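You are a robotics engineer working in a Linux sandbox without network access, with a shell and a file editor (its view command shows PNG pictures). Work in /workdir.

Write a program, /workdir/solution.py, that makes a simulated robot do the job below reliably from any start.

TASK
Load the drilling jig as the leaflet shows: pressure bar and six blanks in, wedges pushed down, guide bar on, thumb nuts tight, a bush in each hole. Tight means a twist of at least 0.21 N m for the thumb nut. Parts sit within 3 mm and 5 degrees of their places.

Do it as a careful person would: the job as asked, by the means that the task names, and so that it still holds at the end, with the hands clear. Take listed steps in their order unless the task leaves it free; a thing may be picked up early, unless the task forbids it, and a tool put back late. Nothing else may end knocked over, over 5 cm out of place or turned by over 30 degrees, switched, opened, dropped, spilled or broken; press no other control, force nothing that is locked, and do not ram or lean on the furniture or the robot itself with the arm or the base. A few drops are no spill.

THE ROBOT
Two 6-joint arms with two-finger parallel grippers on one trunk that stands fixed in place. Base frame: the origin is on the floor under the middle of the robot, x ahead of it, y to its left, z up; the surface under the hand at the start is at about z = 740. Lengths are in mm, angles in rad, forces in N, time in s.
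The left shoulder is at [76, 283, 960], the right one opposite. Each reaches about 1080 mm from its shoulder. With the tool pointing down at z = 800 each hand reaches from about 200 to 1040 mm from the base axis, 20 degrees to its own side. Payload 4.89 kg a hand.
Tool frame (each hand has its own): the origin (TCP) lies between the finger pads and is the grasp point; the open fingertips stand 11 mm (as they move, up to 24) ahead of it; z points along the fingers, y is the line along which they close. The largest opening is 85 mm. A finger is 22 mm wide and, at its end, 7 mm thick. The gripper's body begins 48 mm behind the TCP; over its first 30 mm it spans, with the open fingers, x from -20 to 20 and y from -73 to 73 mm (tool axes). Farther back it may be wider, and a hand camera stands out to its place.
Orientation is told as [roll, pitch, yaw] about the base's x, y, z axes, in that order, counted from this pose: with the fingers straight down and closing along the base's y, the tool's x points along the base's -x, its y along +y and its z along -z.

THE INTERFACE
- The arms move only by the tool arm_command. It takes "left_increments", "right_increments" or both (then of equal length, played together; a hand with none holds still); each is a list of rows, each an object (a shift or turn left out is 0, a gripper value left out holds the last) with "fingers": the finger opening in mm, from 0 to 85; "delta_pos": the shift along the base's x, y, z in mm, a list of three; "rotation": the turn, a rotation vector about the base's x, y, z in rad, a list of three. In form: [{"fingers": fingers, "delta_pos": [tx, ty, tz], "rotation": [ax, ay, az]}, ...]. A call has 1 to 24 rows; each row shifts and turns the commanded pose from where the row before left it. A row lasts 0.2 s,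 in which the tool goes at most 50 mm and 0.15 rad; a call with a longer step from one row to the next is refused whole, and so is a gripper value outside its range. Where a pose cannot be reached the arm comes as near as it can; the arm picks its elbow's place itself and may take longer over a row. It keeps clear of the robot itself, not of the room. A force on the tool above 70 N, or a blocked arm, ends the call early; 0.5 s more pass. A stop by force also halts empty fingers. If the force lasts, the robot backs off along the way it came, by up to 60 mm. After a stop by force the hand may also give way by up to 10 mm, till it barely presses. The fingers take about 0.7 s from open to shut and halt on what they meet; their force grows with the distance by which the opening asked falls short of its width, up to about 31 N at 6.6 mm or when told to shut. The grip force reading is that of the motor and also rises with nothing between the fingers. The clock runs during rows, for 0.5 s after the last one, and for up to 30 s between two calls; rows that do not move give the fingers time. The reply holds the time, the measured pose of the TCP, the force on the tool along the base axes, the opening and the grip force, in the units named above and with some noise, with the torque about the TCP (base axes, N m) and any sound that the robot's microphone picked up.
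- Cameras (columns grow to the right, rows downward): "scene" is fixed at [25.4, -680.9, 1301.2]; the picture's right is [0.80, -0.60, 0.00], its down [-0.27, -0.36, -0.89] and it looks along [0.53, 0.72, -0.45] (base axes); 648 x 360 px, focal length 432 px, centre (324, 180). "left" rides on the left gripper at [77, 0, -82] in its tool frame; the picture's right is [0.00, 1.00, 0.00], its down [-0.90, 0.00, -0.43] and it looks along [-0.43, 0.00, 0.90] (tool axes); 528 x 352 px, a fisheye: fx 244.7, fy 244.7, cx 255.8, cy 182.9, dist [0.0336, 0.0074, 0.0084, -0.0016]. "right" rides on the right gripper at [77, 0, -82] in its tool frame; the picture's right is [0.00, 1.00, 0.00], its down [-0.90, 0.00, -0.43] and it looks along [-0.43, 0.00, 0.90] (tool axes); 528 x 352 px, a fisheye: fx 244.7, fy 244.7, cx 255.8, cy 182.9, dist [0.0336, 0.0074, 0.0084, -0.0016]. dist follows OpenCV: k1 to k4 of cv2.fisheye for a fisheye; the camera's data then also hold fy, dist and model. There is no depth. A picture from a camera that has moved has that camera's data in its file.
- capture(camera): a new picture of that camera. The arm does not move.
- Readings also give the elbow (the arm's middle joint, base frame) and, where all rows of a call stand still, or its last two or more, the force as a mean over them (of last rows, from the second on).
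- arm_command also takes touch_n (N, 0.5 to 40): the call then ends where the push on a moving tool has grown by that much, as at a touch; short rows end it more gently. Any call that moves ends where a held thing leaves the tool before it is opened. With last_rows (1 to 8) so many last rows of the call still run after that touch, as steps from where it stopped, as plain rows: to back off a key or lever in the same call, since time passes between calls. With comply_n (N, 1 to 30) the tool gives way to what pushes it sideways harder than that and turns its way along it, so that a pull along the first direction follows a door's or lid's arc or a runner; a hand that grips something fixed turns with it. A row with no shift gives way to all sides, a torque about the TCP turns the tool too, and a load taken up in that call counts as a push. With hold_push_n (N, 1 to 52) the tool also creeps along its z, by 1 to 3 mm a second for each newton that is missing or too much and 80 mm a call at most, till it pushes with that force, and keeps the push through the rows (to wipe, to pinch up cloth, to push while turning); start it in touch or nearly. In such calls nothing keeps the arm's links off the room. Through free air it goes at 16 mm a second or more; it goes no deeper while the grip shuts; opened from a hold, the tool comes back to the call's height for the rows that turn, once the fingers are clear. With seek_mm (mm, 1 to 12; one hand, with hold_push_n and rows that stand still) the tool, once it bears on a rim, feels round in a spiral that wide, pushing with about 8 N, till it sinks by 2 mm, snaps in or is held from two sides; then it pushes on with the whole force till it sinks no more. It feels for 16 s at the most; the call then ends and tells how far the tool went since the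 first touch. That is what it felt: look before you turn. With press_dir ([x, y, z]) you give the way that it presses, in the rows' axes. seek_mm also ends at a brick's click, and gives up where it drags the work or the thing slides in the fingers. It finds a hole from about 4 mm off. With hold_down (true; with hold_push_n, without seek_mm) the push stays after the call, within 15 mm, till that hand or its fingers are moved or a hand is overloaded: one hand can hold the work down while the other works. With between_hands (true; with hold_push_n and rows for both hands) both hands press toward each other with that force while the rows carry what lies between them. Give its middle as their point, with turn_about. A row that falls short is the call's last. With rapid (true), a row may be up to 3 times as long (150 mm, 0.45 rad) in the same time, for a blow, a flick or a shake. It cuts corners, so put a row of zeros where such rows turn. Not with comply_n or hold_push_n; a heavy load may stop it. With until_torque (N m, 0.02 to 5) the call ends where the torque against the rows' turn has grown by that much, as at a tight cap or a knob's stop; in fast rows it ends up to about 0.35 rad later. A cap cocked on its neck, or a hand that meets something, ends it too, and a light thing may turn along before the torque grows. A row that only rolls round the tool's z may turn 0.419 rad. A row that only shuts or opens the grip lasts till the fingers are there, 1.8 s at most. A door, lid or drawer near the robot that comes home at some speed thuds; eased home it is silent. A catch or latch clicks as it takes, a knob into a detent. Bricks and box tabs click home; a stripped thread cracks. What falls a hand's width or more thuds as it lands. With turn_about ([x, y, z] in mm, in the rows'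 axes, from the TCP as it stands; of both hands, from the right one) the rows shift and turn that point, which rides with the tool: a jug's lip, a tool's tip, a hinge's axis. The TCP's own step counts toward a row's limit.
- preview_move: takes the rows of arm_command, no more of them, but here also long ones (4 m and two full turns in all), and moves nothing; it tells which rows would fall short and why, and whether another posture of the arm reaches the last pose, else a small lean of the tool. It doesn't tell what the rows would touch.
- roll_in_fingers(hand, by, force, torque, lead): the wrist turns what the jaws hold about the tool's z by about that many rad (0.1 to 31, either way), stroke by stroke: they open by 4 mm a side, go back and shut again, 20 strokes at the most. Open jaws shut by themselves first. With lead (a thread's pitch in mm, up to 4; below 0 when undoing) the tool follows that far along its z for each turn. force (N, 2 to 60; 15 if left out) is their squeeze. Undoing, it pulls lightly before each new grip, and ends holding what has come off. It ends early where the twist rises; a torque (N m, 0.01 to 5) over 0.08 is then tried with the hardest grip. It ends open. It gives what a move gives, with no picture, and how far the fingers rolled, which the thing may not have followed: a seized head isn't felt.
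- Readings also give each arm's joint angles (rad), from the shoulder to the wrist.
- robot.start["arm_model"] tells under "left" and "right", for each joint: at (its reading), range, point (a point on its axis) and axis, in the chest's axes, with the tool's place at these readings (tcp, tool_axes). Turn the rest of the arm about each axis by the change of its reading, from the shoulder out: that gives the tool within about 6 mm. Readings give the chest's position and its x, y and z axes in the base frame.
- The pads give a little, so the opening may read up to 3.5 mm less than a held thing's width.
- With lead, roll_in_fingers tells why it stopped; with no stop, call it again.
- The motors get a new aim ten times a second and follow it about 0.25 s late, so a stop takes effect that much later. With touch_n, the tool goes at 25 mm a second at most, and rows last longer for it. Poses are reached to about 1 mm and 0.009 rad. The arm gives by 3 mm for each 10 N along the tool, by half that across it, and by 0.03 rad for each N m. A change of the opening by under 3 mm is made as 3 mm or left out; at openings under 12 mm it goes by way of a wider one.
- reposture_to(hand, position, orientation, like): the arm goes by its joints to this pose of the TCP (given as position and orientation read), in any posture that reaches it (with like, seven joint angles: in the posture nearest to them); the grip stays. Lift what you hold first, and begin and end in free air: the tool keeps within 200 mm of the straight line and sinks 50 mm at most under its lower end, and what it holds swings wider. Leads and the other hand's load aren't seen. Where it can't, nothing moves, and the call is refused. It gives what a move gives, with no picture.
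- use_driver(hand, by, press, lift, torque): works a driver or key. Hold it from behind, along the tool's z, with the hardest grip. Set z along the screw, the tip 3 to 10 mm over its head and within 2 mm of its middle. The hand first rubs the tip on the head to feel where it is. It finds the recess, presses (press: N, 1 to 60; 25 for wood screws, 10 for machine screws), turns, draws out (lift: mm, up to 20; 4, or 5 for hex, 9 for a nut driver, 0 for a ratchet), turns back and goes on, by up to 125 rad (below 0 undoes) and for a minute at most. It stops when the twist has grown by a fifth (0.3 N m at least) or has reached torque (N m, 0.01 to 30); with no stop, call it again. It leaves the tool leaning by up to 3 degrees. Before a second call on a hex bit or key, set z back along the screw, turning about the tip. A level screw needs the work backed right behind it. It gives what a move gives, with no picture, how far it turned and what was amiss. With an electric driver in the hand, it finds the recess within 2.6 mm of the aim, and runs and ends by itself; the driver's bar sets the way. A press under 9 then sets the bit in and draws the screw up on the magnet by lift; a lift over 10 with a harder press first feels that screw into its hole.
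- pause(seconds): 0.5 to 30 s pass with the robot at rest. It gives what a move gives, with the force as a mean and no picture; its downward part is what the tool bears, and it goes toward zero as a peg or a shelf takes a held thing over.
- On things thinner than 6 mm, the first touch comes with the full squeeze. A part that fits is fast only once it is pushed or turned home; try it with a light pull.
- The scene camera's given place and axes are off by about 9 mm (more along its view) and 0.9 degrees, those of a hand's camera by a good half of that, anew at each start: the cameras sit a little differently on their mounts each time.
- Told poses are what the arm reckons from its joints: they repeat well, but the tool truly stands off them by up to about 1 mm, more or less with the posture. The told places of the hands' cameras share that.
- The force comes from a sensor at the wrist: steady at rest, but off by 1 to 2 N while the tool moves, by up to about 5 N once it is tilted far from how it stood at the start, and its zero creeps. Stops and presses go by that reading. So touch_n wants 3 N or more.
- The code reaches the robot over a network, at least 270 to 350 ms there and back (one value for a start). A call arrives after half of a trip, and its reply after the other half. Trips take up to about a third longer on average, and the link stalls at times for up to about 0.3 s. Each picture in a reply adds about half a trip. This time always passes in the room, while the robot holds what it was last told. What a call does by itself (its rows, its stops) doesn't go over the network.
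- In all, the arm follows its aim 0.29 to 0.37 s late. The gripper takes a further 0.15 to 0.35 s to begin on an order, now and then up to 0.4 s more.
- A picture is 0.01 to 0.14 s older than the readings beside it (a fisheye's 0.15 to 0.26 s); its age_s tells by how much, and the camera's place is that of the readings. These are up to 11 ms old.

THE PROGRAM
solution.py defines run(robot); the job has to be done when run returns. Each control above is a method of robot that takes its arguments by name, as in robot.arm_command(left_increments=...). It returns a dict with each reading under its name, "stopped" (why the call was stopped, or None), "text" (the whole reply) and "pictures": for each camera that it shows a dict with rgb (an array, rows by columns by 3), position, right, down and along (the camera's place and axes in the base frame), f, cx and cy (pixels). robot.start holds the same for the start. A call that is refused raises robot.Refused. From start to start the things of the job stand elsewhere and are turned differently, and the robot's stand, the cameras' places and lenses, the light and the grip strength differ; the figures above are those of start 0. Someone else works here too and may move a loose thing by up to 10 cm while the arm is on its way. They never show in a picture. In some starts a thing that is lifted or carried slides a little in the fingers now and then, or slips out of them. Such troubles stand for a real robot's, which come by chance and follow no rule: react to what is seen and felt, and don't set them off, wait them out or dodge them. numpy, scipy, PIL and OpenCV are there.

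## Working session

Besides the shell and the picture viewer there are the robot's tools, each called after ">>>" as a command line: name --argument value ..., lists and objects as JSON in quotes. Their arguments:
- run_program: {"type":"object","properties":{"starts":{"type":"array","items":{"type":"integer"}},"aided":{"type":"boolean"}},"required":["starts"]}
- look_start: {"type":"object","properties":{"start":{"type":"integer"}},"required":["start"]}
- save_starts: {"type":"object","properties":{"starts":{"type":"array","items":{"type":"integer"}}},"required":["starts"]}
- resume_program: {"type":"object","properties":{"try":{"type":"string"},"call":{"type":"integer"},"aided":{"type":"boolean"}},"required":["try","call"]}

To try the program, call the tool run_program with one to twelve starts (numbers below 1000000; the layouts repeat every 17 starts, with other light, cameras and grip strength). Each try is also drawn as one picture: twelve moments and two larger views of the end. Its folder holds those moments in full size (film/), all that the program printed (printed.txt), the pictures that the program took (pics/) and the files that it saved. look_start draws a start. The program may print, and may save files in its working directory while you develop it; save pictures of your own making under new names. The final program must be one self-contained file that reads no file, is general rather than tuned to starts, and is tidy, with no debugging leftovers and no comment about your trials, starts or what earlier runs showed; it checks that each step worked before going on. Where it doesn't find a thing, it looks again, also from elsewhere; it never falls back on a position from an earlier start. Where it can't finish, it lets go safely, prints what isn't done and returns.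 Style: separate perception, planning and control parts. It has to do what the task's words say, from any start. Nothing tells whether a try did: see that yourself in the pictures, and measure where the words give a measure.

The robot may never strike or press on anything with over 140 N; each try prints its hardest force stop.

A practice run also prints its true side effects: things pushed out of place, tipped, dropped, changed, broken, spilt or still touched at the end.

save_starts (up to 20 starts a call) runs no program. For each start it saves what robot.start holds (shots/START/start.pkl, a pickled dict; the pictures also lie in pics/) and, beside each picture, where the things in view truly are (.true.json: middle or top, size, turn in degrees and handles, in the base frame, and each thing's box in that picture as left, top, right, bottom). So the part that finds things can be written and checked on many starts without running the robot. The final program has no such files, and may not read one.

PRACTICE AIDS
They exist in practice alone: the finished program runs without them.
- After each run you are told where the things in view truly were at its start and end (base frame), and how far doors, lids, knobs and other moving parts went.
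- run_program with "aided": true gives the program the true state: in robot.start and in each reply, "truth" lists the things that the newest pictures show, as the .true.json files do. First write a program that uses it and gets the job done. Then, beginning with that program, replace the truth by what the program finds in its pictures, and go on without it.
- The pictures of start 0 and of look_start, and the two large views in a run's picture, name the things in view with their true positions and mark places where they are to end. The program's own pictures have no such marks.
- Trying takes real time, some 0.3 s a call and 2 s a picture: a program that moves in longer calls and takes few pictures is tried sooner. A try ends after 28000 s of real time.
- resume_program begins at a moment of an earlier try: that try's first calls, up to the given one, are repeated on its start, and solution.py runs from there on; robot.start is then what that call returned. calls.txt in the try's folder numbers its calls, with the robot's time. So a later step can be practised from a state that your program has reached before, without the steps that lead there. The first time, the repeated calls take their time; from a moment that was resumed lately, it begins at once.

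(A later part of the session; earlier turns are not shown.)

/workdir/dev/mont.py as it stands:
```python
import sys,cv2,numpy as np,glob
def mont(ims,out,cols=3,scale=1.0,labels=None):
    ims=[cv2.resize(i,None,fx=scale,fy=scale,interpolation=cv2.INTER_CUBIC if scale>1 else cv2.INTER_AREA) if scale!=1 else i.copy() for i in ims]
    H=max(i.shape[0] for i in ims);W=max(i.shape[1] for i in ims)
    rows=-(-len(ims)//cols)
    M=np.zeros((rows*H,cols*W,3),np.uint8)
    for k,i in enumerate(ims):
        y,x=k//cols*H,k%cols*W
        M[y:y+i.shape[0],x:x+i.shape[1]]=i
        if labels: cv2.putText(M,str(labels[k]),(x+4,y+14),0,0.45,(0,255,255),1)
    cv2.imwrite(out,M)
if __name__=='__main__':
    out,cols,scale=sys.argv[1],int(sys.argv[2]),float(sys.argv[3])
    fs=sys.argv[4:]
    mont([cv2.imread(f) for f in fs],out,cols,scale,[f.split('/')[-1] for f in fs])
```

```bash
cd /workdir; cat src/5_planning.py src/6_control.py
```

```text
# ======================================================================================
# Planning
# ======================================================================================

DOWN = np.diag([-1.0, 1.0, -1.0, 1.0])  # the tool, pointing down and closing along the base's y
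AMPLE = 25.0                            # room beyond this is not measured
STEP, SWING = 40.0, 0.14                # the longest shift and turn of a row


def pointing(position, yaw=0.0, lean=(0.0, 0.0)):
    """A pose of the tool: pointing down, yawed, and then leant about the base's x and y."""
    return shift(*position) @ turn(*lean) @ turn(z=yaw) @ DOWN


def slant(tool):
    return angle_between(tool[:3, 2], (0, 0, -1))


class Reach:
    """What one arm can reach, and where its wrist then lies."""

    def __init__(self, base):
        self.base, self.side = base, np.sign(base[1])

    def wrist(self, tool):
        """The wrist's frame: x along its link toward the elbow, y square to the arm's plane."""
        centre = carry(tool, (0, 0, -242))
        x, y = (centre - self.base)[:2]
        bearing = np.arctan2(y, x) + self.side * np.arcsin(min(134 / np.hypot(x, y), 1))
        across = np.array([-np.sin(bearing), np.cos(bearing), 0])
        link = unit(np.cross(across, tool[:3, 2]))
        return frame(np.c_[link, across, np.cross(link, across)], centre)

    def roll(self, tool):
        """The angle of the last joint."""
        x, y, _ = self.wrist(tool)[:3, 0] @ tool[:3, :3]
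        return np.arctan2(y, x)

    def can(self, tool):
        stretch = np.linalg.norm(carry(self.wrist(tool), (100, 134 * self.side, 0)) - self.base)
        return 135 < stretch < 805 and abs(self.roll(tool)) < 2.7

    def coordinates(self, tool):
        """Place, yaw and lean of a pose, with the yaw counted the way that the wrist turns."""
        lean = unit(np.cross((0, 0, -1), tool[:3, 2])) * slant(tool)
        level, across = turn(*-lean) @ tool @ DOWN, self.wrist(tool)[:3, 1]
        bearing = np.arctan2(-across[0], across[1])
        return np.r_[tool[:3, 3], bearing + wrap(np.arctan2(level[1, 0], level[0, 0]) - bearing), lean[:2]]

    def between(self, start, end, step=STEP):
        """Poses, a row apart, from after `start` up to `end`."""
        a, b = self.coordinates(start), self.coordinates(end)
        rows = max(np.linalg.norm(b[:3] - a[:3]) / step, (abs(b[3] - a[3]) + np.linalg.norm(b[4:] - a[4:])) / SWING)
        return [pointing(c[:3], c[3], c[4:]) for c in np.linspace(a, b, int(rows) + 2)[1:]]


def room(points, bodies):
    """How much room some points have to the bodies."""
    least = AMPLE
    for body in bodies:
        local = carry(inverse(body.pose), points)
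        local = local[(np.abs(local - body.shape.middle) < body.shape.size / 2 + least).all(1)]
        if len(local):
            least = min(least, body.shape.distance(local).min())
    return least


def hand_room(reach, tool, opening, bodies):
    """The room of the hand, with an allowance for the parts of it that are known less well."""
    tips = carry(tool, fingers(round(opening)).cloud)
    rest = np.vstack([carry(tool, PALM.cloud), carry(reach.wrist(tool), WRIST.cloud)])
    return min(room(tips, bodies), room(rest, bodies) - 5, rest[:, 2].min() - TABLE - 10)


def lowest(tool, opening):
    return carry(tool, fingers(round(opening)).corners)[:, 2].min()


def is_free(reach, tool, opening, bodies, load=None):
    """Whether the hand, and the points of a load in the tool's frame, are well clear of everything."""
    if lowest(tool, opening) < TABLE + 45 or hand_room(reach, tool, opening, bodies) < 12:
        return False
    points = None if load is None else carry(tool, load)
    return points is None or (points[:, 2].min() > TABLE + 40 and room(points, bodies) > 15)


def route(reach, start, goal, opening, bodies, load=None):
    """The corners of a way that goes straight up, across as low as is clear, and straight down."""
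    for height in max(start[2, 3], goal[2, 3]) + np.arange(0, 420, 20):
        up, over = (shift(z=height - pose[2, 3]) @ pose for pose in (start, goal))
        if all(is_free(reach, pose, opening, bodies, load) for pose in [up, *reach.between(up, over, 25)]):
            return [up, over, goal]
    raise Trouble("there is no clear way")


def looks_at(reach, mount, target, distance, attitudes, bodies):
    """Free poses, one for each yaw and lean that allows it, whose camera has the target in sight."""
    poses = []
    for yaw, *lean in attitudes:
        tool = pointing((0, 0, 0), yaw, lean)
        tool[:3, 3] = target - carry(tool, mount[:3, 3] + distance * np.array([-0.26, 0, 0.966]))
        if reach.can(tool) and is_free(reach, tool, 85, bodies):
            poses.append(tool)
    return poses


def in_sight(point, eye, bodies):
    return not any(body.shape.hides(*(carry(inverse(body.pose), p) for p in (point[None], eye)))[0] for body in bodies)


# A hold closes along `axis` of the part on a width; the fingertips pass the `anchor` by one of the
# `depths`; the tool comes from the part's top and is leant round the axis by one of the `leans` (degrees).
Hold = namedtuple("Hold", "axis width anchor depths leans cost")
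Grip = namedtuple("Grip", "tool width lean cost")

X, Y, Z = np.eye(3)
SLANTS, SIDEWAYS = (0, 15, -15, 30, -30, 38, -38, 45, -45, 52, -52), (90, -90, 77, -77)
ROUND = (135, -135, 180, 128, -128, 142, -142)
HOLDS = {
    BAR: [Hold(Y, 18, (x, 0, 40), (6, 2), (0,), abs(x + 12) / 40) for x in (-12, 0, 40, -40, 70, -70)]
         + [Hold(Z, 50, (x, 0, 25), (6,), (0, 180), 2) for x in (0, 40, -40)],
    BLANK: [Hold(Y, 23, (x, 0, 108), (6, 1, -2), SLANTS, abs(x) / 4) for x in (0, 3, -3)]
           + [Hold(X, 15, (0, y, 108), (5, 1), SLANTS, 0.8 + abs(y) / 4) for y in (0, 3, -3)]
           + [Hold(axis, width, (0, 0, z), (5,), (90, -90), 1) for axis, width in ((X, 15), (Y, 23)) for z in (60, 95)],
    WEDGE: [Hold(X, 25, (0, y, 69), (5, 1, -2), SLANTS, abs(y) / 4) for y in (0, 3, -3)]
           + [Hold(Y, 14.8, (0, 0, 69), (5, 1), SLANTS, 1.5), Hold(X, 25, (0, 0, 55), (4,), (87, -87), 1),
              Hold(Y, 13.5, (0, 0, 55), (5,), (90, -90), 1.5)],
    GUIDE: [Hold(Y, 30, (x, 0, 8), (5.5, 2), (0,), abs(x) / 25) for x in (0, 17, -17, 34, -34, 55, -55)],
    NUT: [Hold(Y, 29.7, (0, 0, 10), (5, 1, -2), SLANTS + SIDEWAYS + ROUND, 0)],
    BUSH: [Hold(X, 18, (0, 0, 20.5), (3.4, 1.5), SLANTS + SIDEWAYS + ROUND, 0),
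           Hold(X, 18, (0, 0, 17), (0, -1.5), SLANTS[1:], 0.1), Hold(Z, 26, (0, 0, 13), (3,), (0, 180), 2)],
}


@lru_cache(maxsize=None)
def grips(kind):
    """All the ways to grip a kind, the better ones first; `tool` is in the part's frame."""
    found = []
    for hold in HOLDS[kind]:
        for depth, lean in itertools.product(hold.depths, np.radians(hold.leans)):
            along = carry(turn(*hold.axis * lean), -Y if hold.axis is Z else -Z)
            axes = np.c_[np.cross(hold.axis, along), hold.axis, along]
            found.append(Grip(frame(axes, hold.anchor + along * (depth - fingertip(hold.width))), hold.width,
                              abs(lean), hold.cost + 0.15 * (hold.depths[0] - depth) + 0.5 * (lean != 0) + 0.3 * min(abs(lean), 1)))
    return sorted(found, key=lambda grip: grip.cost)


@lru_cache(maxsize=None)
def likenesses(kind):
    """The turns of a part in its own frame that change nothing."""
    spins = [turn(z=angle) for angle in np.arange(0, 2 * np.pi - 1e-6, kind.period or np.pi / 12)]
    if kind in (BAR, BLANK, GUIDE):
        spins += [nudge(spin, (0, 0, 0, np.pi, 0, 0), shift(*kind.shape.middle)) for spin in spins]
    return spins


# A stance is a pose of the part (one of its likenesses) for the grip, and an opening that has room there.
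Stance = namedtuple("Stance", "pose opening cost")
Move = namedtuple("Move", "grip pick place")


def best_stance(reach, mount, kind, pose, grip, bodies, gaps, least_room, yaw=None):
    """The best way to have the hand, opened by one of the gaps, round a part at this pose."""
    best = Stance(None, None, np.inf)
    for likeness in likenesses(kind):
        tool = pose @ likeness @ grip.tool
        if tool[2, 2] > -0.6 or abs(tool[2, 1]) > 0.24 or lowest(tool, grip.width) < TABLE + 1 or not reach.can(tool):
            continue
        cost = 0.5 * slant(tool) ** 2 + 0.05 * abs(reach.roll(tool))
        if yaw is not None:
            cost += 0.05 * abs(reach.coordinates(tool)[3] - yaw)
        if not in_sight(carry(tool, (0, 0, fingertip(grip.width) - 4)), carry(shift(z=50) @ tool, mount[:3, 3]), bodies):
            cost += 1.0
        for gap in gaps:
            if cost + 0.1 * (gaps[0] - gap) < best.cost:
                beside = hand_room(reach, shift(z=4) @ tool, grip.width + gap, bodies)
                total = cost + 0.1 * (gaps[0] - gap) + 3 / (1 + max(beside - least_room, 0)) ** 1.2
                if total < best.cost and hand_room(reach, tool, grip.width + gap, bodies) >= least_room:
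                    best = Stance(pose @ likeness, grip.width + gap, total)
    return best


def plan_move(reach, mount, part, goals, bodies, most_lean):
    """The best move of a part to one of the goals, or None."""
    best, least = None, np.inf
    for grip in grips(part.kind):
        if grip.cost >= least:
            break
        if grip.lean > most_lean:
            continue
        pick = best_stance(reach, mount, part.kind, part.pose, grip, bodies, (14, 10, 7), 1.5)
        if grip.cost + pick.cost < least:
            yaw = reach.coordinates(pick.pose @ grip.tool)[3]
            for goal in goals:
                place = best_stance(reach, mount, part.kind, goal, grip, bodies, (10, 7, 4.5), 0.2, yaw)
                if grip.cost + pick.cost + place.cost < least:
                    best, least = Move(grip, pick, place), grip.cost + pick.cost + place.cost
    return best


def free_spot(reach, kind, near, bodies):
    """An open place on the front of the bench, on this arm's side."""
    spots = level_grid(((400, 640), (-480, 0) if reach.side < 0 else (-100, 320)), 20, TABLE + 5).reshape(-1, 3)
    space = np.min([body.distance(spots) for body in bodies], axis=0)
    return spots[np.argmax(np.minimum(space, kind.shape.radius + 130) - 0.05 * np.linalg.norm(spots - near, axis=1))]


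def plan_setting_down(reach, mount, part, bodies):
    """A move to an open place, which stands the part up as far as one move can; or None."""
    x, y, _ = free_spot(reach, part.kind, part.middle, bodies)
    for rest in sorted(part.kind.rests, key=lambda rest: -rest[2, 2]):
        goals = [part.kind.resting(rest, x, y, yaw) for yaw in np.arange(8) * np.pi / 4]
        goals = [goal for goal in goals if room(carry(goal, part.shape.cloud), bodies) > 8]
        move = plan_move(reach, mount, part, goals[:1] if part.kind.period == 0 and rest is UPRIGHT else goals,
                         bodies, np.pi)
        if move:
            return move
    return None


def hover_over(reach, tool, opening, bodies):
    """The lowest pose over a grip at which the hand may arrive without feeling its way."""
    for height in range(45, 250, 10):
        if hand_room(reach, shift(z=height) @ tool, opening, bodies) >= 8:
            break
    return shift(z=height) @ tool


def plan_poke(reach, jig, point, quarters, bodies):
    """The roomiest pose, square to the jig, that has the shut fingertips at a point."""
    tools = [frame((jig.pose @ turn(z=quarter * np.pi / 2) @ DOWN)[:3, :3], point + (0, 0, fingertip(0)))
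             for quarter in quarters]
    return max(tools, key=lambda tool: 100 * reach.can(tool) + hand_room(reach, tool, 0, bodies) - abs(reach.roll(tool)))


# ======================================================================================
# Control
# ======================================================================================

GIVE = 0.33  # how far the arm gives for each newton along the tool


class Arm:
    """One arm with its hand and camera. `aim` is the pose that it was last told to take."""

    def __init__(self, robot, name):
        self.robot, self.name = robot, name
        self.read(robot.start)
        self.aim, self.checks = self.pose, np.ones(6)
        self.reach = Reach(np.add(robot.start["arm_model"][name]["point"][0], robot.start["chest position"]))
        self.camera = Camera(robot.start["pictures"][name], self.pose)
        self.home = pointing((480, 400 * self.reach.side, TABLE + 340))
        self.part, self.held, self.width = None, None, None

    def read(self, reply):
        axes = Rotation.from_euler("xyz", reply[f"{self.name}_orientation"]).as_matrix()
        self.pose = frame(axes, reply[f"{self.name}_position"]) @ DOWN
        self.force = np.array(reply[f"{self.name}_ft_force"])
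        self.opening = reply[f"{self.name}_grip_width"]
        return reply

    def forget_aim(self, axes=slice(None)):
        """After a stop or a move of the robot's own making, the aim is about where the tool is."""
        self.checks[axes] = 0
        self.aim = nudge(self.aim, self._lag() * (self.checks == 0), shift(*self.aim[:3, 3]))

    def _lag(self):
        return np.r_[self.pose[:3, 3] - self.aim[:3, 3], rotation_vector(self.pose[:3, :3] @ self.aim[:3, :3].T)]

    def _check_aim(self):
        """At rest in free air the tool stands at its aim but for a small error, which is averaged out."""
        self.checks = np.minimum(self.checks + 1, 5)
        self.aim = nudge(self.aim, self._lag() / self.checks, shift(*self.aim[:3, 3]))

    def play(self, poses, opening=None, **options):
        """Takes the aim through the poses, a row for each. Tells why it stopped, if it did."""
        for first in range(0, len(poses), 24):
            rows, aim = [], self.aim
            for pose in poses[first:first + 24]:
                rows.append({"delta_pos": (pose[:3, 3] - aim[:3, 3]).tolist(),
                             "rotation": rotation_vector(pose[:3, :3] @ aim[:3, :3].T).tolist()})
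                aim = pose
            if opening is not None:
                rows[0]["fingers"] = float(opening)
            stopped = self.read(self.robot.arm_command(**{f"{self.name}_increments": rows}, **options))["stopped"]
            self.aim = aim
            if stopped:
                return stopped
        return None

    def go(self, *corners, opening=None, step=STEP):
        """Moves through free air and comes to rest."""
        poses = []
        for start, end in zip((self.aim, *corners), corners):
            if not np.allclose(start, end, atol=1e-4):
                poses += self.reach.between(start, end, step) + [end]
        stopped = self.play(poses + [corners[-1]] * 2, opening)
        if stopped or np.linalg.norm(self._lag()[:3]) > 12:
            self.forget_aim()
            raise Trouble(f"the {self.name} arm did not arrive: {stopped}")
        self._check_aim()
        self.check_hold()

    def rise(self, height, step=STEP):
        self.go(shift(z=height) @ self.aim, step=step)

    def feel(self, goal, touch=5, step=5):
        """Goes straight to the goal, or till it touches. Tells whether it touched."""
        way = np.abs(unit(goal[:3, 3] - self.aim[:3, 3]))
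        stopped = self.play(self.reach.between(self.aim, goal, step), touch_n=touch)
        if stopped:
            self.forget_aim(np.flatnonzero(way > 0.2))
        self.check_hold()
        return bool(stopped)

    def press(self, force):
        """Presses down on what the tool touches. Tells whether that came to bear the force."""
        for _ in range(6):
            goal = shift(z=-GIVE * (force + 1 - self.force[2])) @ self.aim
            self.play(self.reach.between(self.aim, goal, 2) + [goal] * 3)
            if self.force[2] > force - 2:
                return True
        return False

    def set_fingers(self, opening):
        self.play([self.aim], opening)

    def take(self, part, held, width):
        """Shuts the fingers on a part that lies at `held` in the tool's frame."""
        self.set_fingers(0)
        self.part, self.held, self.width = part, held, width
        self.check_hold()

    def check_hold(self):
        if self.part and not -4 < self.opening - self.width < 3:
            raise Trouble(f"the {self.name} hand does not hold the {self.part.kind.name} as it should")

    def let_go(self, opening):
        part, self.part = self.part, None
        part.pose = self.pose @ self.held
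        self.set_fingers(opening)
        return part

    def screw(self, torque, lead):
        """Turns on what lies between the fingers. Tells whether the twist rose to the torque."""
        reply = self.read(self.robot.roll_in_fingers(hand=self.name, by=31, force=15, lead=lead, torque=torque))
        self.forget_aim()
        return "twist" in (reply["stopped"] or "")

    def look(self):
        return View(self.robot.capture(camera=self.name)["pictures"][self.name], self.camera, self.opening)
```

```bash
cd /workdir; cat src/7_job.py; cat dev/hooks.py dev/build.sh dev/resume.py
```

```text
# ======================================================================================
# The job
# ======================================================================================

ATTEMPTS = 6
TIGHT, THREAD = 0.37, 1.25  # the twist asked for on a thumb nut (N m), and its thread's pitch
WEDGING = (24, 34, 44)      # the pushes on a wedge, till it is down

SURVEY = {"right": ((500, -400), (700, -400), (680, -150), (500, -150)),
          "left": ((500, 350), (680, 350), (680, 120), (500, 120))}
# Attitudes of the hand for looking at something: yaw, and lean about the base's x and y.
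ALL_ROUND = ((1.57, 0, 0), (0, 0.4, 0), (0, 0, -0.45), (0, 0, 0), (0, -0.4, 0), (-1.57, 0, 0))
SIDES = ((1.57, 0, -0.3), (0, 0, -0.4), (-1.57, 0, -0.3))
CLOSER = ((1.57, 0, 0), (0, 0, 0), (-1.57, 0, 0))
# Where a part is tried, along and across the jig, till it goes in.
DODGES = ((0, 0), (1.2, 0), (-1.2, 0), (0, -1.3), (0, 1.3), (1.8, 1.5), (-1.8, -1.5), (-1.8, 1.5), (1.8, -1.5))


class Job:
    def __init__(self, robot):
        self.left, self.right = Arm(robot, "left"), Arm(robot, "right")
        self.arms = (self.right, self.left)
        self.world = World()
        self.tight = set()

    # ---- getting about ----

    def travel(self, arm, goal, opening=None):
        """Takes a hand, with what it holds, over everything to the goal; the other one makes room."""
        for other in self.arms:
            if other is not arm and np.linalg.norm(other.aim[:3, 3] - other.home[:3, 3]) > 20:
                self._travel(other, other.home)
        self._travel(arm, goal, opening)

    def _travel(self, arm, goal, opening=None):
        load = carry(arm.held, arm.part.shape.cloud) if arm.part else None
        up, *rest = route(arm.reach, arm.aim, goal, max(arm.opening, opening or 0), self.world.bodies(), load)
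        if opening is not None and up[2, 3] > arm.aim[2, 3] + 1:
            arm.go(up)
        arm.go(up, *rest, opening=opening)

    # ---- looking ----

    def look_from(self, arm, poses):
        views = []
        for pose in poses:
            self.travel(arm, pose, 85)
            views.append(arm.look())
        return views

    def survey(self, arm, yaw=0.0):
        return self.look_from(arm, [pointing((x, y, TABLE + 320), yaw) for x, y in SURVEY[arm.name]])

    def look_at(self, arm, target, distance, attitudes):
        for distance in (distance, distance + 50, distance + 100):
            poses = looks_at(arm.reach, arm.camera.mount, target, distance, attitudes, self.world.bodies())
            if len(poses) > len(attitudes) / 2:
                break
        return self.look_from(arm, poses)

    def find_fixture(self, kind, views, count, least):
        """Finds a fixture in the views, or else in new ones from other sides."""
        doubt = (4, 4, 0, 0, 0, 0.03) if all(view.camera.calibrated for view in views) else (8, 8, 7, 0, 0, 0.03)
        for yaw in (None, 1.2, -1.2):
            if yaw:
                views = [view for arm in self.arms for view in self.survey(arm, yaw)]
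            body = find_fixture(kind, views, doubt, count, self.world.bodies())
            if body.score > least:
                return body
        raise Trouble(f"the {kind.name} is not to be found")

    def take_stock(self):
        """Finds everything on the bench, and the true places of the hands' cameras."""
        world = self.world
        self._travel(self.left, self.left.home)
        right, left = (self.survey(arm) for arm in self.arms)
        world.jig = self.find_fixture(JIG, right, 4, 0.33)
        world.leaflet = self.find_fixture(LEAFLET, right, 4, 0.4)
        views = right + left
        for arm, own in ((self.left, left), (self.right, right)):
            close = self.look_at(arm, carry(world.jig.pose, (0, -10, 60)), 280, ALL_ROUND)
            world.jig = calibrate(arm.camera, own, close, world.jig)
            if world.jig.score < 0.35:
                raise Trouble(f"the {arm.name} camera does not make out the jig")
            views += close
        world.leaflet = fit_body(world.leaflet, views, (8, 8, 0, 0, 0, 0.02), [world.jig])
        world.leaflet.pose[2, 3] = TABLE
        world.rack = self.find_fixture(RACK, views, 2, 0.35)
        world.loose = find_racked(world.rack, views, [world.jig])
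        world.board = self.find_fixture(BOARD, views, 2, 0.45)
        world.find_parts(views)

    def search_near(self, arm, kind, place, span=140):
        views = self.look_at(arm, np.r_[place[:2], TABLE + 10], 200 + span * 0.7, CLOSER)
        self.world.find_again(kind, views, [(value - span, value + span) for value in place[:2]])

    def search_everywhere(self, kind):
        for yaw in (0.0, 1.4, -1.4):
            self.world.find_again(kind, [view for arm in self.arms for view in self.survey(arm, yaw)], BENCH)
            if self.world.lying(kind):
                return
        raise Trouble(f"no {kind.name} is to be found")

    def sits(self, arm, seat):
        """Looks whether a part is at its seat, from where the hand is and then from other sides."""
        view = arm.look()
        self.world.refit_jig(view)
        return (self.world.shows_seated(seat, [view])
                or self.world.shows_seated(seat, self.look_at(arm, self.world.seated[seat].middle, 200, SIDES)))

    # ---- handling a part ----

    def next_part(self, kind):
        if not self.world.lying(kind):
            self.search_everywhere(kind)
        return max(self.world.lying(kind), key=lambda part: part.score)

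    def plan(self, part, seat):
        """The arm and the move that bring a part to its seat, or else nearer to that."""
        arms = self.arms[::-1] if self.world.racked(part) or part.middle[1] > 170 else self.arms
        lean, others = 1.0 if part.kind in (BLANK, WEDGE) else 0.0, self.world.bodies(part)
        for arm in arms:
            move = plan_move(arm.reach, arm.camera.mount, part, [seat.pose(self.world.jig)], others, lean)
            if move:
                return arm, move, True
            move = plan_setting_down(arm.reach, arm.camera.mount, part, others)
            if move:
                return arm, move, False
        raise Trouble(f"there is no room to grip the {part.kind.name}")

    def pick(self, arm, part, move):
        """Looks at a part from close by and takes it up. Tells whether it was still there."""
        grip, opening, planned = move.grip, move.pick.opening, part.pose
        self.travel(arm, hover_over(arm.reach, move.pick.pose @ grip.tool, opening, self.world.bodies()), opening)
        if not self.world.refit_part(part, arm.look()):
            return False
        tool = part.pose @ inverse(planned) @ move.pick.pose @ grip.tool
        if hand_room(arm.reach, tool, opening, self.world.bodies(part)) < 0.5:
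            raise Trouble(f"the {part.kind.name} lies nearer to something than it seemed")
        arm.go(shift(z=arm.aim[2, 3] - tool[2, 3] - 8) @ tool)
        if arm.feel(tool, touch=4) and arm.pose[2, 3] > tool[2, 3] + 3:
            raise Trouble(f"the fingers met something over the {part.kind.name}")
        x, _, z = (inverse(arm.pose) @ tool)[:3, 3]
        self.world.loose.remove(part)
        arm.take(part, shift(x, 0, z) @ inverse(grip.tool), grip.width)
        arm.rise(35, step=9)
        return True

    def sight_load(self, arm):
        """Sees how the part lies between the pads. Gives the view."""
        view = arm.look()
        held, support = fit_held(arm.part.kind, arm.held, view, self.world.bodies())
        if support > SEEN:
            arm.held = held
        arm.part.pose = view.tool @ arm.held
        return view

    def set_down(self, arm, goal, opening):
        """Stands or lays what the hand holds on the bench."""
        self.travel(arm, shift(z=45) @ goal @ inverse(arm.held))
        self.sight_load(arm)
        tool = goal @ inverse(arm.held)
        arm.go(shift(z=10) @ tool, step=12)
        arm.feel(shift(z=-4) @ tool, touch=3, step=1.2)
        part = arm.let_go(opening)
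        part.pose, part.score = goal, 1.0
        self.world.loose.append(part)
        arm.rise(50, step=10)

    # ---- putting a part in ----

    def height_over(self, arm, seat):
        """How far the held part's middle is over where it would be in its seat."""
        middle = seat.kind.shape.middle
        return carry(arm.pose @ arm.held, middle)[2] - carry(seat.pose(self.world.jig), middle)[2]

    def feel_for_stop(self, arm, tool):
        """Dips one end of the pressure bar and slides it up to its stop. Gives the tool's true place."""
        jig, dip = self.world.jig.pose, STOP_TOP - FLOOR - 7
        corner = BAR_SEAT.pose(self.world.jig) @ shift(x=BAR.shape.size[0] / 2)

        def dipped(x, z):
            return nudge(tool, (x, 0, z, 0, 0.07, 0), corner)

        arm.go(dipped(-4, BAR_SEAT.mouth + 4))
        arm.feel(dipped(-4, dip), step=3)
        if arm.pose[2, 3] > dipped(-4, dip)[2, 3] + 3 or not arm.feel(dipped(7, dip), touch=3.5, step=0.5):
            return tool
        found = (arm.pose - dipped(0, dip))[:3, 3] @ jig[:3, 0]
        tool = nudge(tool, (found - 0.6, 0, 0, 0, 0, 0), jig)
        arm.play(arm.reach.between(arm.aim, shift(z=dip - 3) @ tool, 1))
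        return tool

    def turn_bush_home(self, arm, seat, tool):
        """A bush that jams in its hole is eased, turned a little and pushed again."""
        tried, jam = [0], arm.pose[2, 3] - tool[2, 3]
        for angle in (30, -30, 60, -60, 15, -15, 45, -45, 75, -75):
            turned = nudge(tool, (0, 0, 0, 0, 0, np.radians(angle)), shift(*(tool @ arm.held)[:3, 3]))
            if (angle % 90 in tried or not arm.reach.can(turned)
                    or hand_room(arm.reach, shift(z=1) @ turned, arm.width + 5, self.world.bodies()) < 1):
                continue
            tried.append(angle % 90)
            ease = max(jam + 3, SHANK - 2.5)
            eased = shift(z=tool[2, 3] + ease - arm.aim[2, 3]) @ arm.aim
            arm.play(arm.reach.between(arm.aim, eased, 3) + arm.reach.between(eased, shift(z=ease) @ turned))
            arm.feel(shift(z=-3) @ turned, touch=seat.touch, step=2)
            if self.height_over(arm, seat) < seat.slack:
                return

    def insert(self, arm, seat, likeness):
        """Brings the held part over its seat, sights both, and feels its way in."""
        def tool_at(dodge=(0, 0)):
            return seat.pose(self.world.jig) @ shift(*dodge) @ likeness @ inverse(arm.held)

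        self.travel(arm, shift(z=seat.entry) @ tool_at())
        for dodge in DODGES:
            self.world.refit_jig(self.sight_load(arm), arm.part)
            tool = tool_at(dodge)
            if seat is BAR_SEAT:
                tool = self.feel_for_stop(arm, tool)
            else:
                arm.go(shift(z=seat.mouth + 5) @ tool, step=12)
            arm.feel(shift(z=-3) @ tool, touch=seat.touch, step=2)
            if seat.kind is BUSH and seat.slack < self.height_over(arm, seat) < SHANK - 2:
                self.turn_bush_home(arm, seat, tool)
            if self.height_over(arm, seat) < seat.slack:
                return
            arm.rise(seat.entry - self.height_over(arm, seat), step=8)
        raise Trouble(f"the {seat.kind.name} does not go in")

    def tighten(self, arm, seat):
        """Runs the nut between the fingers down its stud till it is tight."""
        for _ in range(6):
            if arm.screw(TIGHT, THREAD):
                self.tight.add(seat)
                return
        raise Trouble("a thumb nut does not get tight")

    def fill(self, seat):
        """One try at putting a part into a seat. Tells whether it is in."""
        world = self.world
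        part = self.next_part(seat.kind)
        if not part.upright and part.score < 1:
            self.search_near(self.arms[int(part.middle[1] > 170)], part.kind, part.middle, 30)
            part = self.next_part(seat.kind)
        arm, move, to_seat = self.plan(part, seat)
        if not self.pick(arm, part, move):
            world.loose.remove(part)
            self.search_near(arm, part.kind, part.middle)
            return False
        if not to_seat:
            self.set_down(arm, move.place.pose, move.place.opening)
            return False
        self.insert(arm, seat, inverse(seat.pose(world.jig)) @ move.place.pose)
        opening = move.place.opening
        if hand_room(arm.reach, shift(z=2) @ arm.pose, opening, world.bodies()) < 1:
            opening = arm.width + 4.5
        if seat.kind is NUT:
            arm.part = None
            self.tighten(arm, seat)
        else:
            arm.let_go(opening)
        part.pose = shift(z=max(self.height_over(arm, seat), 0) * (seat.kind is WEDGE)) @ seat.pose(world.jig)
        world.seated[seat] = part
        arm.rise(50, step=12)
        if seat.kind is not WEDGE and not self.sits(arm, seat):
            del world.seated[seat]
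            raise Trouble(f"the {seat.kind.name} does not sit where it should")
        return True

    def recover(self):
        """Gets the hands empty and clear after a step that did not work."""
        for arm in self.arms:
            if arm.part and abs(arm.opening - arm.width) > 4:
                part = arm.let_go(min(max(arm.opening, arm.width) + 8, 85))
                arm.rise(40, step=12)
                self.search_near(arm, part.kind, part.middle)
            elif arm.part:
                x, y, _ = free_spot(arm.reach, arm.part.kind, arm.pose[:3, 3], self.world.bodies())
                pose = arm.pose @ arm.held
                self.set_down(arm, arm.part.kind.resting(frame(pose[:3, :3]), x, y), arm.width + 10)

    def load(self, seat):
        for _ in range(ATTEMPTS):
            try:
                if self.fill(seat):
                    return
            except Trouble as trouble:
                print(f"trying again: {trouble}")
                self.recover()
        raise Trouble(f"the {seat.kind.name} could not be put in")

    # ---- pushing things home ----

    def close_up_bar(self):
        """Pushes the pressure bar up to the blanks, which opens the notches for the wedges."""
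        arm, world = self.left, self.world
        tool = plan_poke(arm.reach, world.jig, carry(world.jig.pose, (0, -50, FLOOR + 20)), (1,), world.bodies())
        self.travel(arm, shift(z=45) @ tool, 0)
        if arm.feel(tool) or not arm.feel(nudge(tool, (0, 20, 0, 0, 0, 0), world.jig.pose), touch=10, step=1):
            raise Trouble("the pressure bar is not felt where it should be")
        arm.go(tool, shift(z=45) @ tool, step=12)
        world.seated[BAR_SEAT].pose = world.jig.pose @ shift(0, -20.5, FLOOR)

    def push_wedge(self, seat):
        """Pushes a wedge down with the shut fingertips. Tells whether it is at its place."""
        arm, world, wedge = self.left, self.world, self.world.seated[seat]
        place = carry(seat.pose(world.jig), (0, 0, WEDGE.shape.size[2]))
        tool = plan_poke(arm.reach, world.jig, place, range(4), world.bodies(wedge))
        self.travel(arm, shift(z=seat.slack + 10) @ tool, 0)
        down = False
        if arm.feel(shift(z=-8) @ tool, step=2):
            for force in WEDGING:
                down = arm.press(force) and arm.pose[2, 3] < tool[2, 3] + 1.5
                if down:
                    break
        wedge.pose = shift(z=arm.pose[2, 3] - tool[2, 3]) @ seat.pose(world.jig)
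        arm.rise(50, step=12)
        return down

    def work(self):
        self.take_stock()
        for seat in [BAR_SEAT, *BLANK_SEATS]:
            self.load(seat)
        self.close_up_bar()
        for seat in WEDGE_SEATS:
            self.load(seat)
        for seat in WEDGE_SEATS * 2:
            if not self.push_wedge(seat):
                print("a wedge does not go down")
        for seat in [GUIDE_SEAT, *NUT_SEATS, *BUSH_SEATS]:
            self.load(seat)

    def withdraw(self):
        for arm in self.arms:
            self._travel(arm, arm.home)


def run(robot):
    job = Job(robot)
    try:
        job.work()
    except (Trouble, robot.Refused) as trouble:
        print(f"giving up: {trouble}")
    job.withdraw()


# ---------------- development hooks ----------------
import pickle as _pickle, time as _time, traceback as _traceback
np.set_printoptions(precision=1, suppress=True, linewidth=220)
_D = dict(n=0, truth=[], t=0, log=[], job=None, prints=0, resume=None)
_NAMES = {'pressure bar': 'pressure bar', 'blank': 'slat blank', 'wedge': 'clamping wedge', 'guide bar': 'guide bar', 'bush': 'drill bush', 'thumb nut': 'thumb nut'}
_KINDS = {k.name: k for k in (JIG, LEAFLET, RACK, BOARD, BAR, BLANK, WEDGE, GUIDE, NUT, BUSH)}
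_F = open('log.txt', 'w')
def _p(*a): _F.write(f"[{_D['n']} {_D['t']:.0f}s] " + ' '.join(map(str, a)) + '\n'); _F.flush()
_print = print
def print(*a):
    _p('PRINT', *a); _D['prints'] += 1
    if _D['prints'] < 6 or 'end' in a[0] or 'CRASH' in a[0] or 'giving' in a[0]: _print(_D['n'], *a)
class _Robot:
    def __init__(s, r):
        s._r = r; s.start = r.start; s.Refused = r.Refused
        if _D['resume']: s.start = {**_D['resume']['start'], **{k: v for k, v in r.start.items() if k != 'pictures'}}
    def __getattr__(s, name):
        f = getattr(s._r, name)
        def call(**kw):
            r = f(**kw); _D['n'] += 1; _D['t'] = r.get('time', _D['t'])
            if 'truth' in r: _D['truth'] = r['truth']
            extra = [l for l in r['text'].split('\n') if not l.startswith(('left', 'right', 'time', 'chest', 'stopped', 'truth'))] if name != 'capture' else []
            if (r.get('stopped') and 'changed by as much' not in r['stopped']) or extra: _p('   !', name, r.get('stopped'), extra)
            return r
        return call
def _tr(body):
    T = [t for t in (_D['truth'] or []) if t['name'] == _NAMES.get(body.kind.name)]
    if not T: return ''
    t = min(T, key=lambda t: np.linalg.norm(body.middle - t['centre']))
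    return f"err{body.middle - t['centre']} tilt{t['tilt']}"
def _yaw(p): return round(float(np.degrees(np.arctan2(p[1, 0], p[0, 0]))), 1)
def _hook(owner, name, after):
    f = owner[name] if isinstance(owner, dict) else getattr(owner, name)
    def g(*a, **k):
        r = f(*a, **k); after(r, *a, **k); return r
    if isinstance(owner, dict): owner[name] = g
    else: setattr(owner, name, g)
def _b(b): return b and (b.kind.name, b.pose.copy(), b.score)
def _ub(b): return b and Body(_KINDS[b[0]], b[1].copy(), b[2])
def _state(j):
    w = j.world
    return dict(fix={k: _b(getattr(w, k)) for k in ('jig', 'leaflet', 'rack', 'board')}, loose=[_b(b) for b in w.loose], first=[_b(b) for b in w.first_parts],
                seated={SEATS.index(s): _b(b) for s, b in w.seated.items()}, tight=[SEATS.index(s) for s in j.tight],
                arms={a.name: dict(aim=a.aim, checks=a.checks.copy(), held=a.held, width=a.width, part=_b(a.part), camera=dict(a.camera.__dict__)) for a in j.arms})
def _restore(j, s):
    w = j.world
    for k, b in s['fix'].items(): setattr(w, k, _ub(b))
    w.loose = [_ub(b) for b in s['loose']]; w.first_parts = [_ub(b) for b in s['first']]; w.seated = {SEATS[i]: _ub(b) for i, b in s['seated'].items()}; j.tight = {SEATS[i] for i in s['tight']}
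    for a in j.arms:
        d = dict(s['arms'][a.name]); a.camera.__dict__.update(d.pop('camera')); a.part = _ub(d.pop('part')); a.__dict__.update(d)
    for hand, pic, opening in _D['resume'].get('views', []):
        v = View(dict(pic, rgb=cv2.imdecode(pic['rgb'], 1)), getattr(j, hand).camera, opening); w.first_views.append(v)
def _look(v, arm):
    v.n = _D['n']; j = _D['job']
    _D['log'].append(dict(n=v.n, hand=arm.name, opening=arm.opening, told=v.told, mount=arm.camera.mount, error=arm.camera.error, tint=arm.camera.bench_tint, truth=_D['truth'], fits=[],
                          bodies=[_b(b) for b in j.world.bodies()], held=arm.part and (arm.part.kind.name, arm.held.copy()), state=_state(j)))
    v.entry = _D['log'][-1]
_hook(Arm, 'look', _look)
def _fit(r, body, views, doubt, *a):
    if len(views) == 1 or (0 < len(views) < 4 and body in _D['job'].world.seated.values()):
        for v in views: v.entry['fits'].append((body.kind.name, body.pose.copy(), r.pose, r.score))
        d = inverse(body.pose) @ r.pose
        if body.kind is not JIG: _p(f'   fit{len(views)} {body.kind.name} {r.score:.2f} d{r.middle - body.middle} r{np.degrees(rotation_vector(d[:3, :3]))} {_tr(r)}')
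        else: _p(f'   jig {r.score:.2f} {r.pose[:3, 3]} {_yaw(r.pose)}')
_hook(globals(), 'fit_body', _fit)
def _held(r, kind, held, view, others):
    view.entry['fits'].append((kind.name, view.tool @ held, view.tool @ r[0], r[1]))
    pads = shift(z=fingertip(view.opening) - 8); d = inverse(pads) @ r[0] @ inverse(held) @ pads
    _p(f'   held {kind.name} {r[1]:.2f} w{view.opening}', '' if np.allclose(d, np.eye(4), atol=1e-4) else f'SLID d{d[:3, 3]} r{np.degrees(rotation_vector(d[:3, :3]))}', _tr(Body(kind, view.tool @ r[0])))
_hook(globals(), 'fit_held', _held)
_hook(globals(), 'calibrate', lambda r, cam, far, close, jig: _p(f'calibrated {len(close)} {r.score:.2f} {r.pose[:3, 3]} {_yaw(r.pose)} mount {cam.error[:3, 3]} {1000 * rotation_vector(cam.error[:3, :3])}'))
_hook(globals(), 'find_lying', lambda r, kind, *a: _p('found', kind.name, ' '.join(f'{b.score:.2f}{b.middle[:2].round()}z{b.pose[2, 2]:.0f}' for b in r)))
_hook(globals(), 'find_racked', lambda r, *a: _p('racked', ' '.join(f'{b.kind.name[0]}{b.score:.2f}' for b in r)))
_hook(globals(), 'find_fixture', lambda r, *a: _p('fixture', r.kind.name, f'{r.score:.2f} {r.pose[:3, 3]} {_yaw(r.pose)}'))
_hook(World, 'is_foreign', lambda r, w, b: _p('   foreign', r, b.middle))
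def _plan(r, job, part, seat):
    arm, m, direct = r; a, b = m.pick.pose @ m.grip.tool, m.place.pose @ m.grip.tool
    _p(f"PLAN {part.kind.name} {seat.x} {arm.name} {'seat' if direct else 'DOWN'} from {part.middle} cost {m.grip.cost:.1f} {m.pick.cost:.1f} {m.place.cost:.1f} yaw {np.degrees(arm.reach.coordinates(a)[3]):.0f}>{np.degrees(arm.reach.coordinates(b)[3]):.0f} slant {np.degrees(slant(a)):.0f}>{np.degrees(slant(b)):.0f} open {m.pick.opening} {m.place.opening}")
_hook(Job, 'plan', _plan)
_hook(Arm, 'feel', lambda r, arm, goal, **k: _p(f'   feel {r} rest{arm.pose[:3, 3] - goal[:3, 3]} rot{np.degrees(rotation_vector(arm.pose[:3, :3] @ goal[:3, :3].T))} F{arm.force} w{arm.opening}'))
_hook(Arm, 'press', lambda r, arm, force: _p(f'   press {r} tip {arm.pose[2, 3] - fingertip(0):.1f} F{arm.force}'))
_hook(Arm, 'screw', lambda r, arm, *a: _p(f'   screw {r} z{(arm.pose @ arm.held)[2, 3]:.1f} F{arm.force} w{arm.opening}'))
_hook(Job, 'feel_for_stop', lambda r, job, arm, tool: _p('   stop', (r - tool)[:3, 3]))
def _init(r, job, robot):
    _D.update(job=job)
    if _D['resume']: _restore(job, _D['resume']['state']); _D['n'] = _D['resume']['n']
_hook(Job, '__init__', _init)
_run = run
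def run(robot):
    t = _time.process_time(); wrapped = _Robot(robot)
    start = {**wrapped.start, 'pictures': {k: {**p, 'rgb': None} for k, p in wrapped.start['pictures'].items()}}
    try: _run(wrapped)
    except Exception: print('CRASH ' + _traceback.format_exc())
    print('end; cpu', round(_time.process_time() - t), 'seated', len(_D['job'].world.seated))
    _pickle.dump(_D['log'], open('log.pkl', 'wb')); _pickle.dump(start, open('start.pkl', 'wb'))
#!/bin/bash
# build.sh final | dev [extra.py]
cd /workdir
cat src/[0-9]_*.py > solution.py
if [ "$1" = dev ]; then cat dev/hooks.py ${2:-} >> solution.py; fi
python3 -m py_compile solution.py && wc -l solution.py
"""resume.py RUN CALL [extra.py] [views]: builds a dev solution that goes on from the picture taken at that call."""
import sys,base64,subprocess
exec(open('/workdir/dev/lib.py').read())
name,n=sys.argv[1],int(sys.argv[2]); L=run_log(name)
R=dict(n=n,state=L[n]['state'],start=pickle.load(open(run_dir(name)+'/start.pkl','rb')))
if 'views' in sys.argv:
    R['views']=[(e['hand'],dict(json.load(open(e['file']+'.json')),rgb=cv2.imencode('.jpg',cv2.imread(e['file']+'.png')[...,::-1],[1,93])[1]),e['opening']) for e in L.values() if not e['state']['fix']['rack']]
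extra=open(sys.argv[3]).read() if len(sys.argv)>3 and sys.argv[3].endswith('.py') else ''
open('/tmp/extra.py','w').write(f"import base64 as _b64\n_D['resume']=_pickle.loads(_b64.b64decode({base64.b64encode(pickle.dumps(R))!r}))\nJob.take_stock=lambda self: None\n"+extra)
subprocess.run(['/workdir/dev/build.sh','dev','/tmp/extra.py'])
```

```bash
cd /workdir; cat dev/lib.py; ls runs | tail -8; grep -n -E "PLAN|PRINT|!" runs/024_start36/log.txt | head -50
```

```text
"""Load the program's sections into this namespace, for offline tests."""
import glob,os,pickle,sys,time
sys.path.insert(0,'/workdir/dev')
for _f in sorted(glob.glob('/workdir/src/[0-9]_*.py')): exec(compile(open(_f).read(),_f,'exec'))
from mont import mont
np.set_printoptions(precision=2,suppress=True,linewidth=200)
def survey_log(layout):
    return pickle.load(open(glob.glob(f'/workdir/runs/01[89]_start{layout+17}/log.pkl')[0],'rb'))
def tool_of(r,h): return frame(Rotation.from_euler('xyz',r[h+'_orientation']).as_matrix()@np.diag([-1.,1,-1]),r[h+'_position'])
def survey_views(k):
    L=survey_log(k); S=L[0]['state']
    cams={h:Camera(L[0]['reply']['pictures'][h],tool_of(S,h)) for h in('left','right')}
    V={h:[View(e['reply']['pictures'][h],cams[h],85) for e in L[1:] if h in e['reply']['pictures']] for h in cams}
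    return L,cams,V
def yaw_of(p): return np.degrees(np.arctan2(p[1,0],p[0,0]))
def overlay(view,bodies,K=2,crop=None,others=None):
    im=cv2.resize(view.rgb[...,::-1],None,fx=K,fy=K,interpolation=cv2.INTER_CUBIC)
    for b in bodies:
        rel=inverse(view.pose)@b.pose
        p,_,_=view.outline(b.shape,rel,[o for o in (bodies if others is None else others) if o is not b])
        for q in np.rint((view.pixels(carry(rel,p))+.5)*K-.5).astype(int): im[q[1],q[0]]=(255,0,255)
    if crop is not None:
        c=np.rint(view.project(np.array([crop[0]]))[0]).astype(int); r=crop[1]
        im=cv2.copyMakeBorder(im,*[r*K]*4,cv2.BORDER_CONSTANT); c=np.clip(c,0,[527,351]); im=im[c[1]*K:(c[1]+2*r)*K,c[0]*K:(c[0]+2*r)*K]
    return im
def survey_cal(k):
    L,cams,V=survey_views(k); C=pickle.load(open(f'/workdir/dev/cal/{k}.pkl','rb'))
    for h in cams:
        cams[h].error=C[h][1]; cams[h].calibrated=True
        for v in V[h]: v.mask_hand(); v.tints
    T={}
    for e in L:
        for t in e['reply'].get('truth',[]): T[t['name'],tuple(t['centre'])]=t
    return V['right']+V['left'],Body(JIG,C['right'][0]),list(T.values())
KINDS={k.name:k for k in(JIG,LEAFLET,RACK,BOARD,BAR,BLANK,WEDGE,GUIDE,NUT,BUSH)}
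def bodies_of(k): return [Body(KINDS[n],p,s) for n,p,s in pickle.load(open(f'/workdir/dev/cal/b{k}.pkl','rb'))]
import json
def run_dir(name): return glob.glob(f'/workdir/runs/*{name}')[-1] if not os.path.isdir(name) else name
def run_log(name):
    L=pickle.load(open(run_dir(name)+'/log.pkl','rb'))
    fs=sorted((f[:-4] for f in glob.glob(run_dir(name)+'/pics/*.png') if not os.path.basename(f).startswith('000')),key=lambda f:int(os.path.basename(f).split('_')[0]))
    for e,f in zip(L,fs[len(fs)-len(L):]): e['file']=f
    return {e['n']:e for e in L}
def view_of(name,e):
    base=e['file']
    pic=json.load(open(base+'.json')); pic['rgb']=cv2.imread(base+'.png')[...,::-1].copy()
    cam=Camera(pic,np.eye(4)); cam.mount=e['mount']; cam.error=e['error']; cam.calibrated=not np.allclose(e['error'],np.eye(4)); cam.bench_tint=e['tint']
    v=View(pic,cam,e['opening']); v.told=e['told']; v.tool=v.told@inverse(cam.mount); v.mask_hand(); return v
def known_of(e): return [Body(KINDS[n],p,s) for n,p,s in e['bodies']]
def show(name,ns,out='/tmp/o.png',K=2,crop=None,cols=2,plain=False):
    L=run_log(name); ims=[]
    for n in ns:
        e=L[n]; v=view_of(name,e); B=[Body(KINDS[k],b,s) for k,a,b,s in e['fits']]
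        c=None if crop is None else (B[-1].middle,crop)
        ims.append(overlay(v,[] if plain else B,K,c))
    mont(ims,out,cols,1.0,[str(n) for n in ns])
NAMES={'pressure bar':'pressure bar','blank':'slat blank','wedge':'clamping wedge','guide bar':'guide bar','bush':'drill bush','thumb nut':'thumb nut'}
def truth_of(e,body):
    T=[t for t in e['truth'] if t['name']==NAMES.get(body.kind.name)]
    return min(T,key=lambda t:np.linalg.norm(body.middle-t['centre'])) if T else None
022_start36
022_start37
022_start38
023_start34
024_start36
024_start39
024_start40
024_start42
12:[45 104s] PLAN pressure bar 0 right seat from [541.5 -80.3 765. ] cost 0.0 0.1 0.5 yaw 41>90 slant 0>0 open 32 28
23:[62 176s] PLAN blank 85 left seat from [535.7 119.5 806. ] cost 0.0 0.8 0.2 yaw -61>-90 slant 0>0 open 37 33
26:[70 200s] PRINT trying again: the left arm did not arrive: None
29:[76 216s] PLAN blank 85 left seat from [400.  300.  800.1] cost 0.0 0.2 0.2 yaw 90>90 slant 0>0 open 37 33
32:[84 239s] PRINT trying again: the left arm did not arrive: None
35:[90 254s] PLAN blank 85 left seat from [400. 300. 800.] cost 0.0 0.2 0.2 yaw 90>90 slant 0>0 open 37 33
38:[97 271s] PRINT trying again: the left arm did not arrive: None
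41:[103 287s] PLAN blank 85 left seat from [400. 300. 800.] cost 0.0 0.2 0.2 yaw 90>90 slant 0>0 open 37 33
44:[110 304s] PRINT trying again: the left arm did not arrive: None
47:[116 321s] PLAN blank 85 left seat from [400. 300. 800.] cost 0.0 0.2 0.2 yaw 90>90 slant 0>0 open 37 33
50:[123 337s] PRINT trying again: the left arm did not arrive: None
53:[129 353s] PLAN blank 85 left seat from [400.  300.  800.1] cost 0.0 0.2 0.2 yaw 90>90 slant 0>0 open 37 33
56:[136 370s] PRINT trying again: the left arm did not arrive: None
59:[142 386s] PRINT giving up: the blank could not be put in
60:[144 394s] PRINT end; cpu 81 seated 1
```

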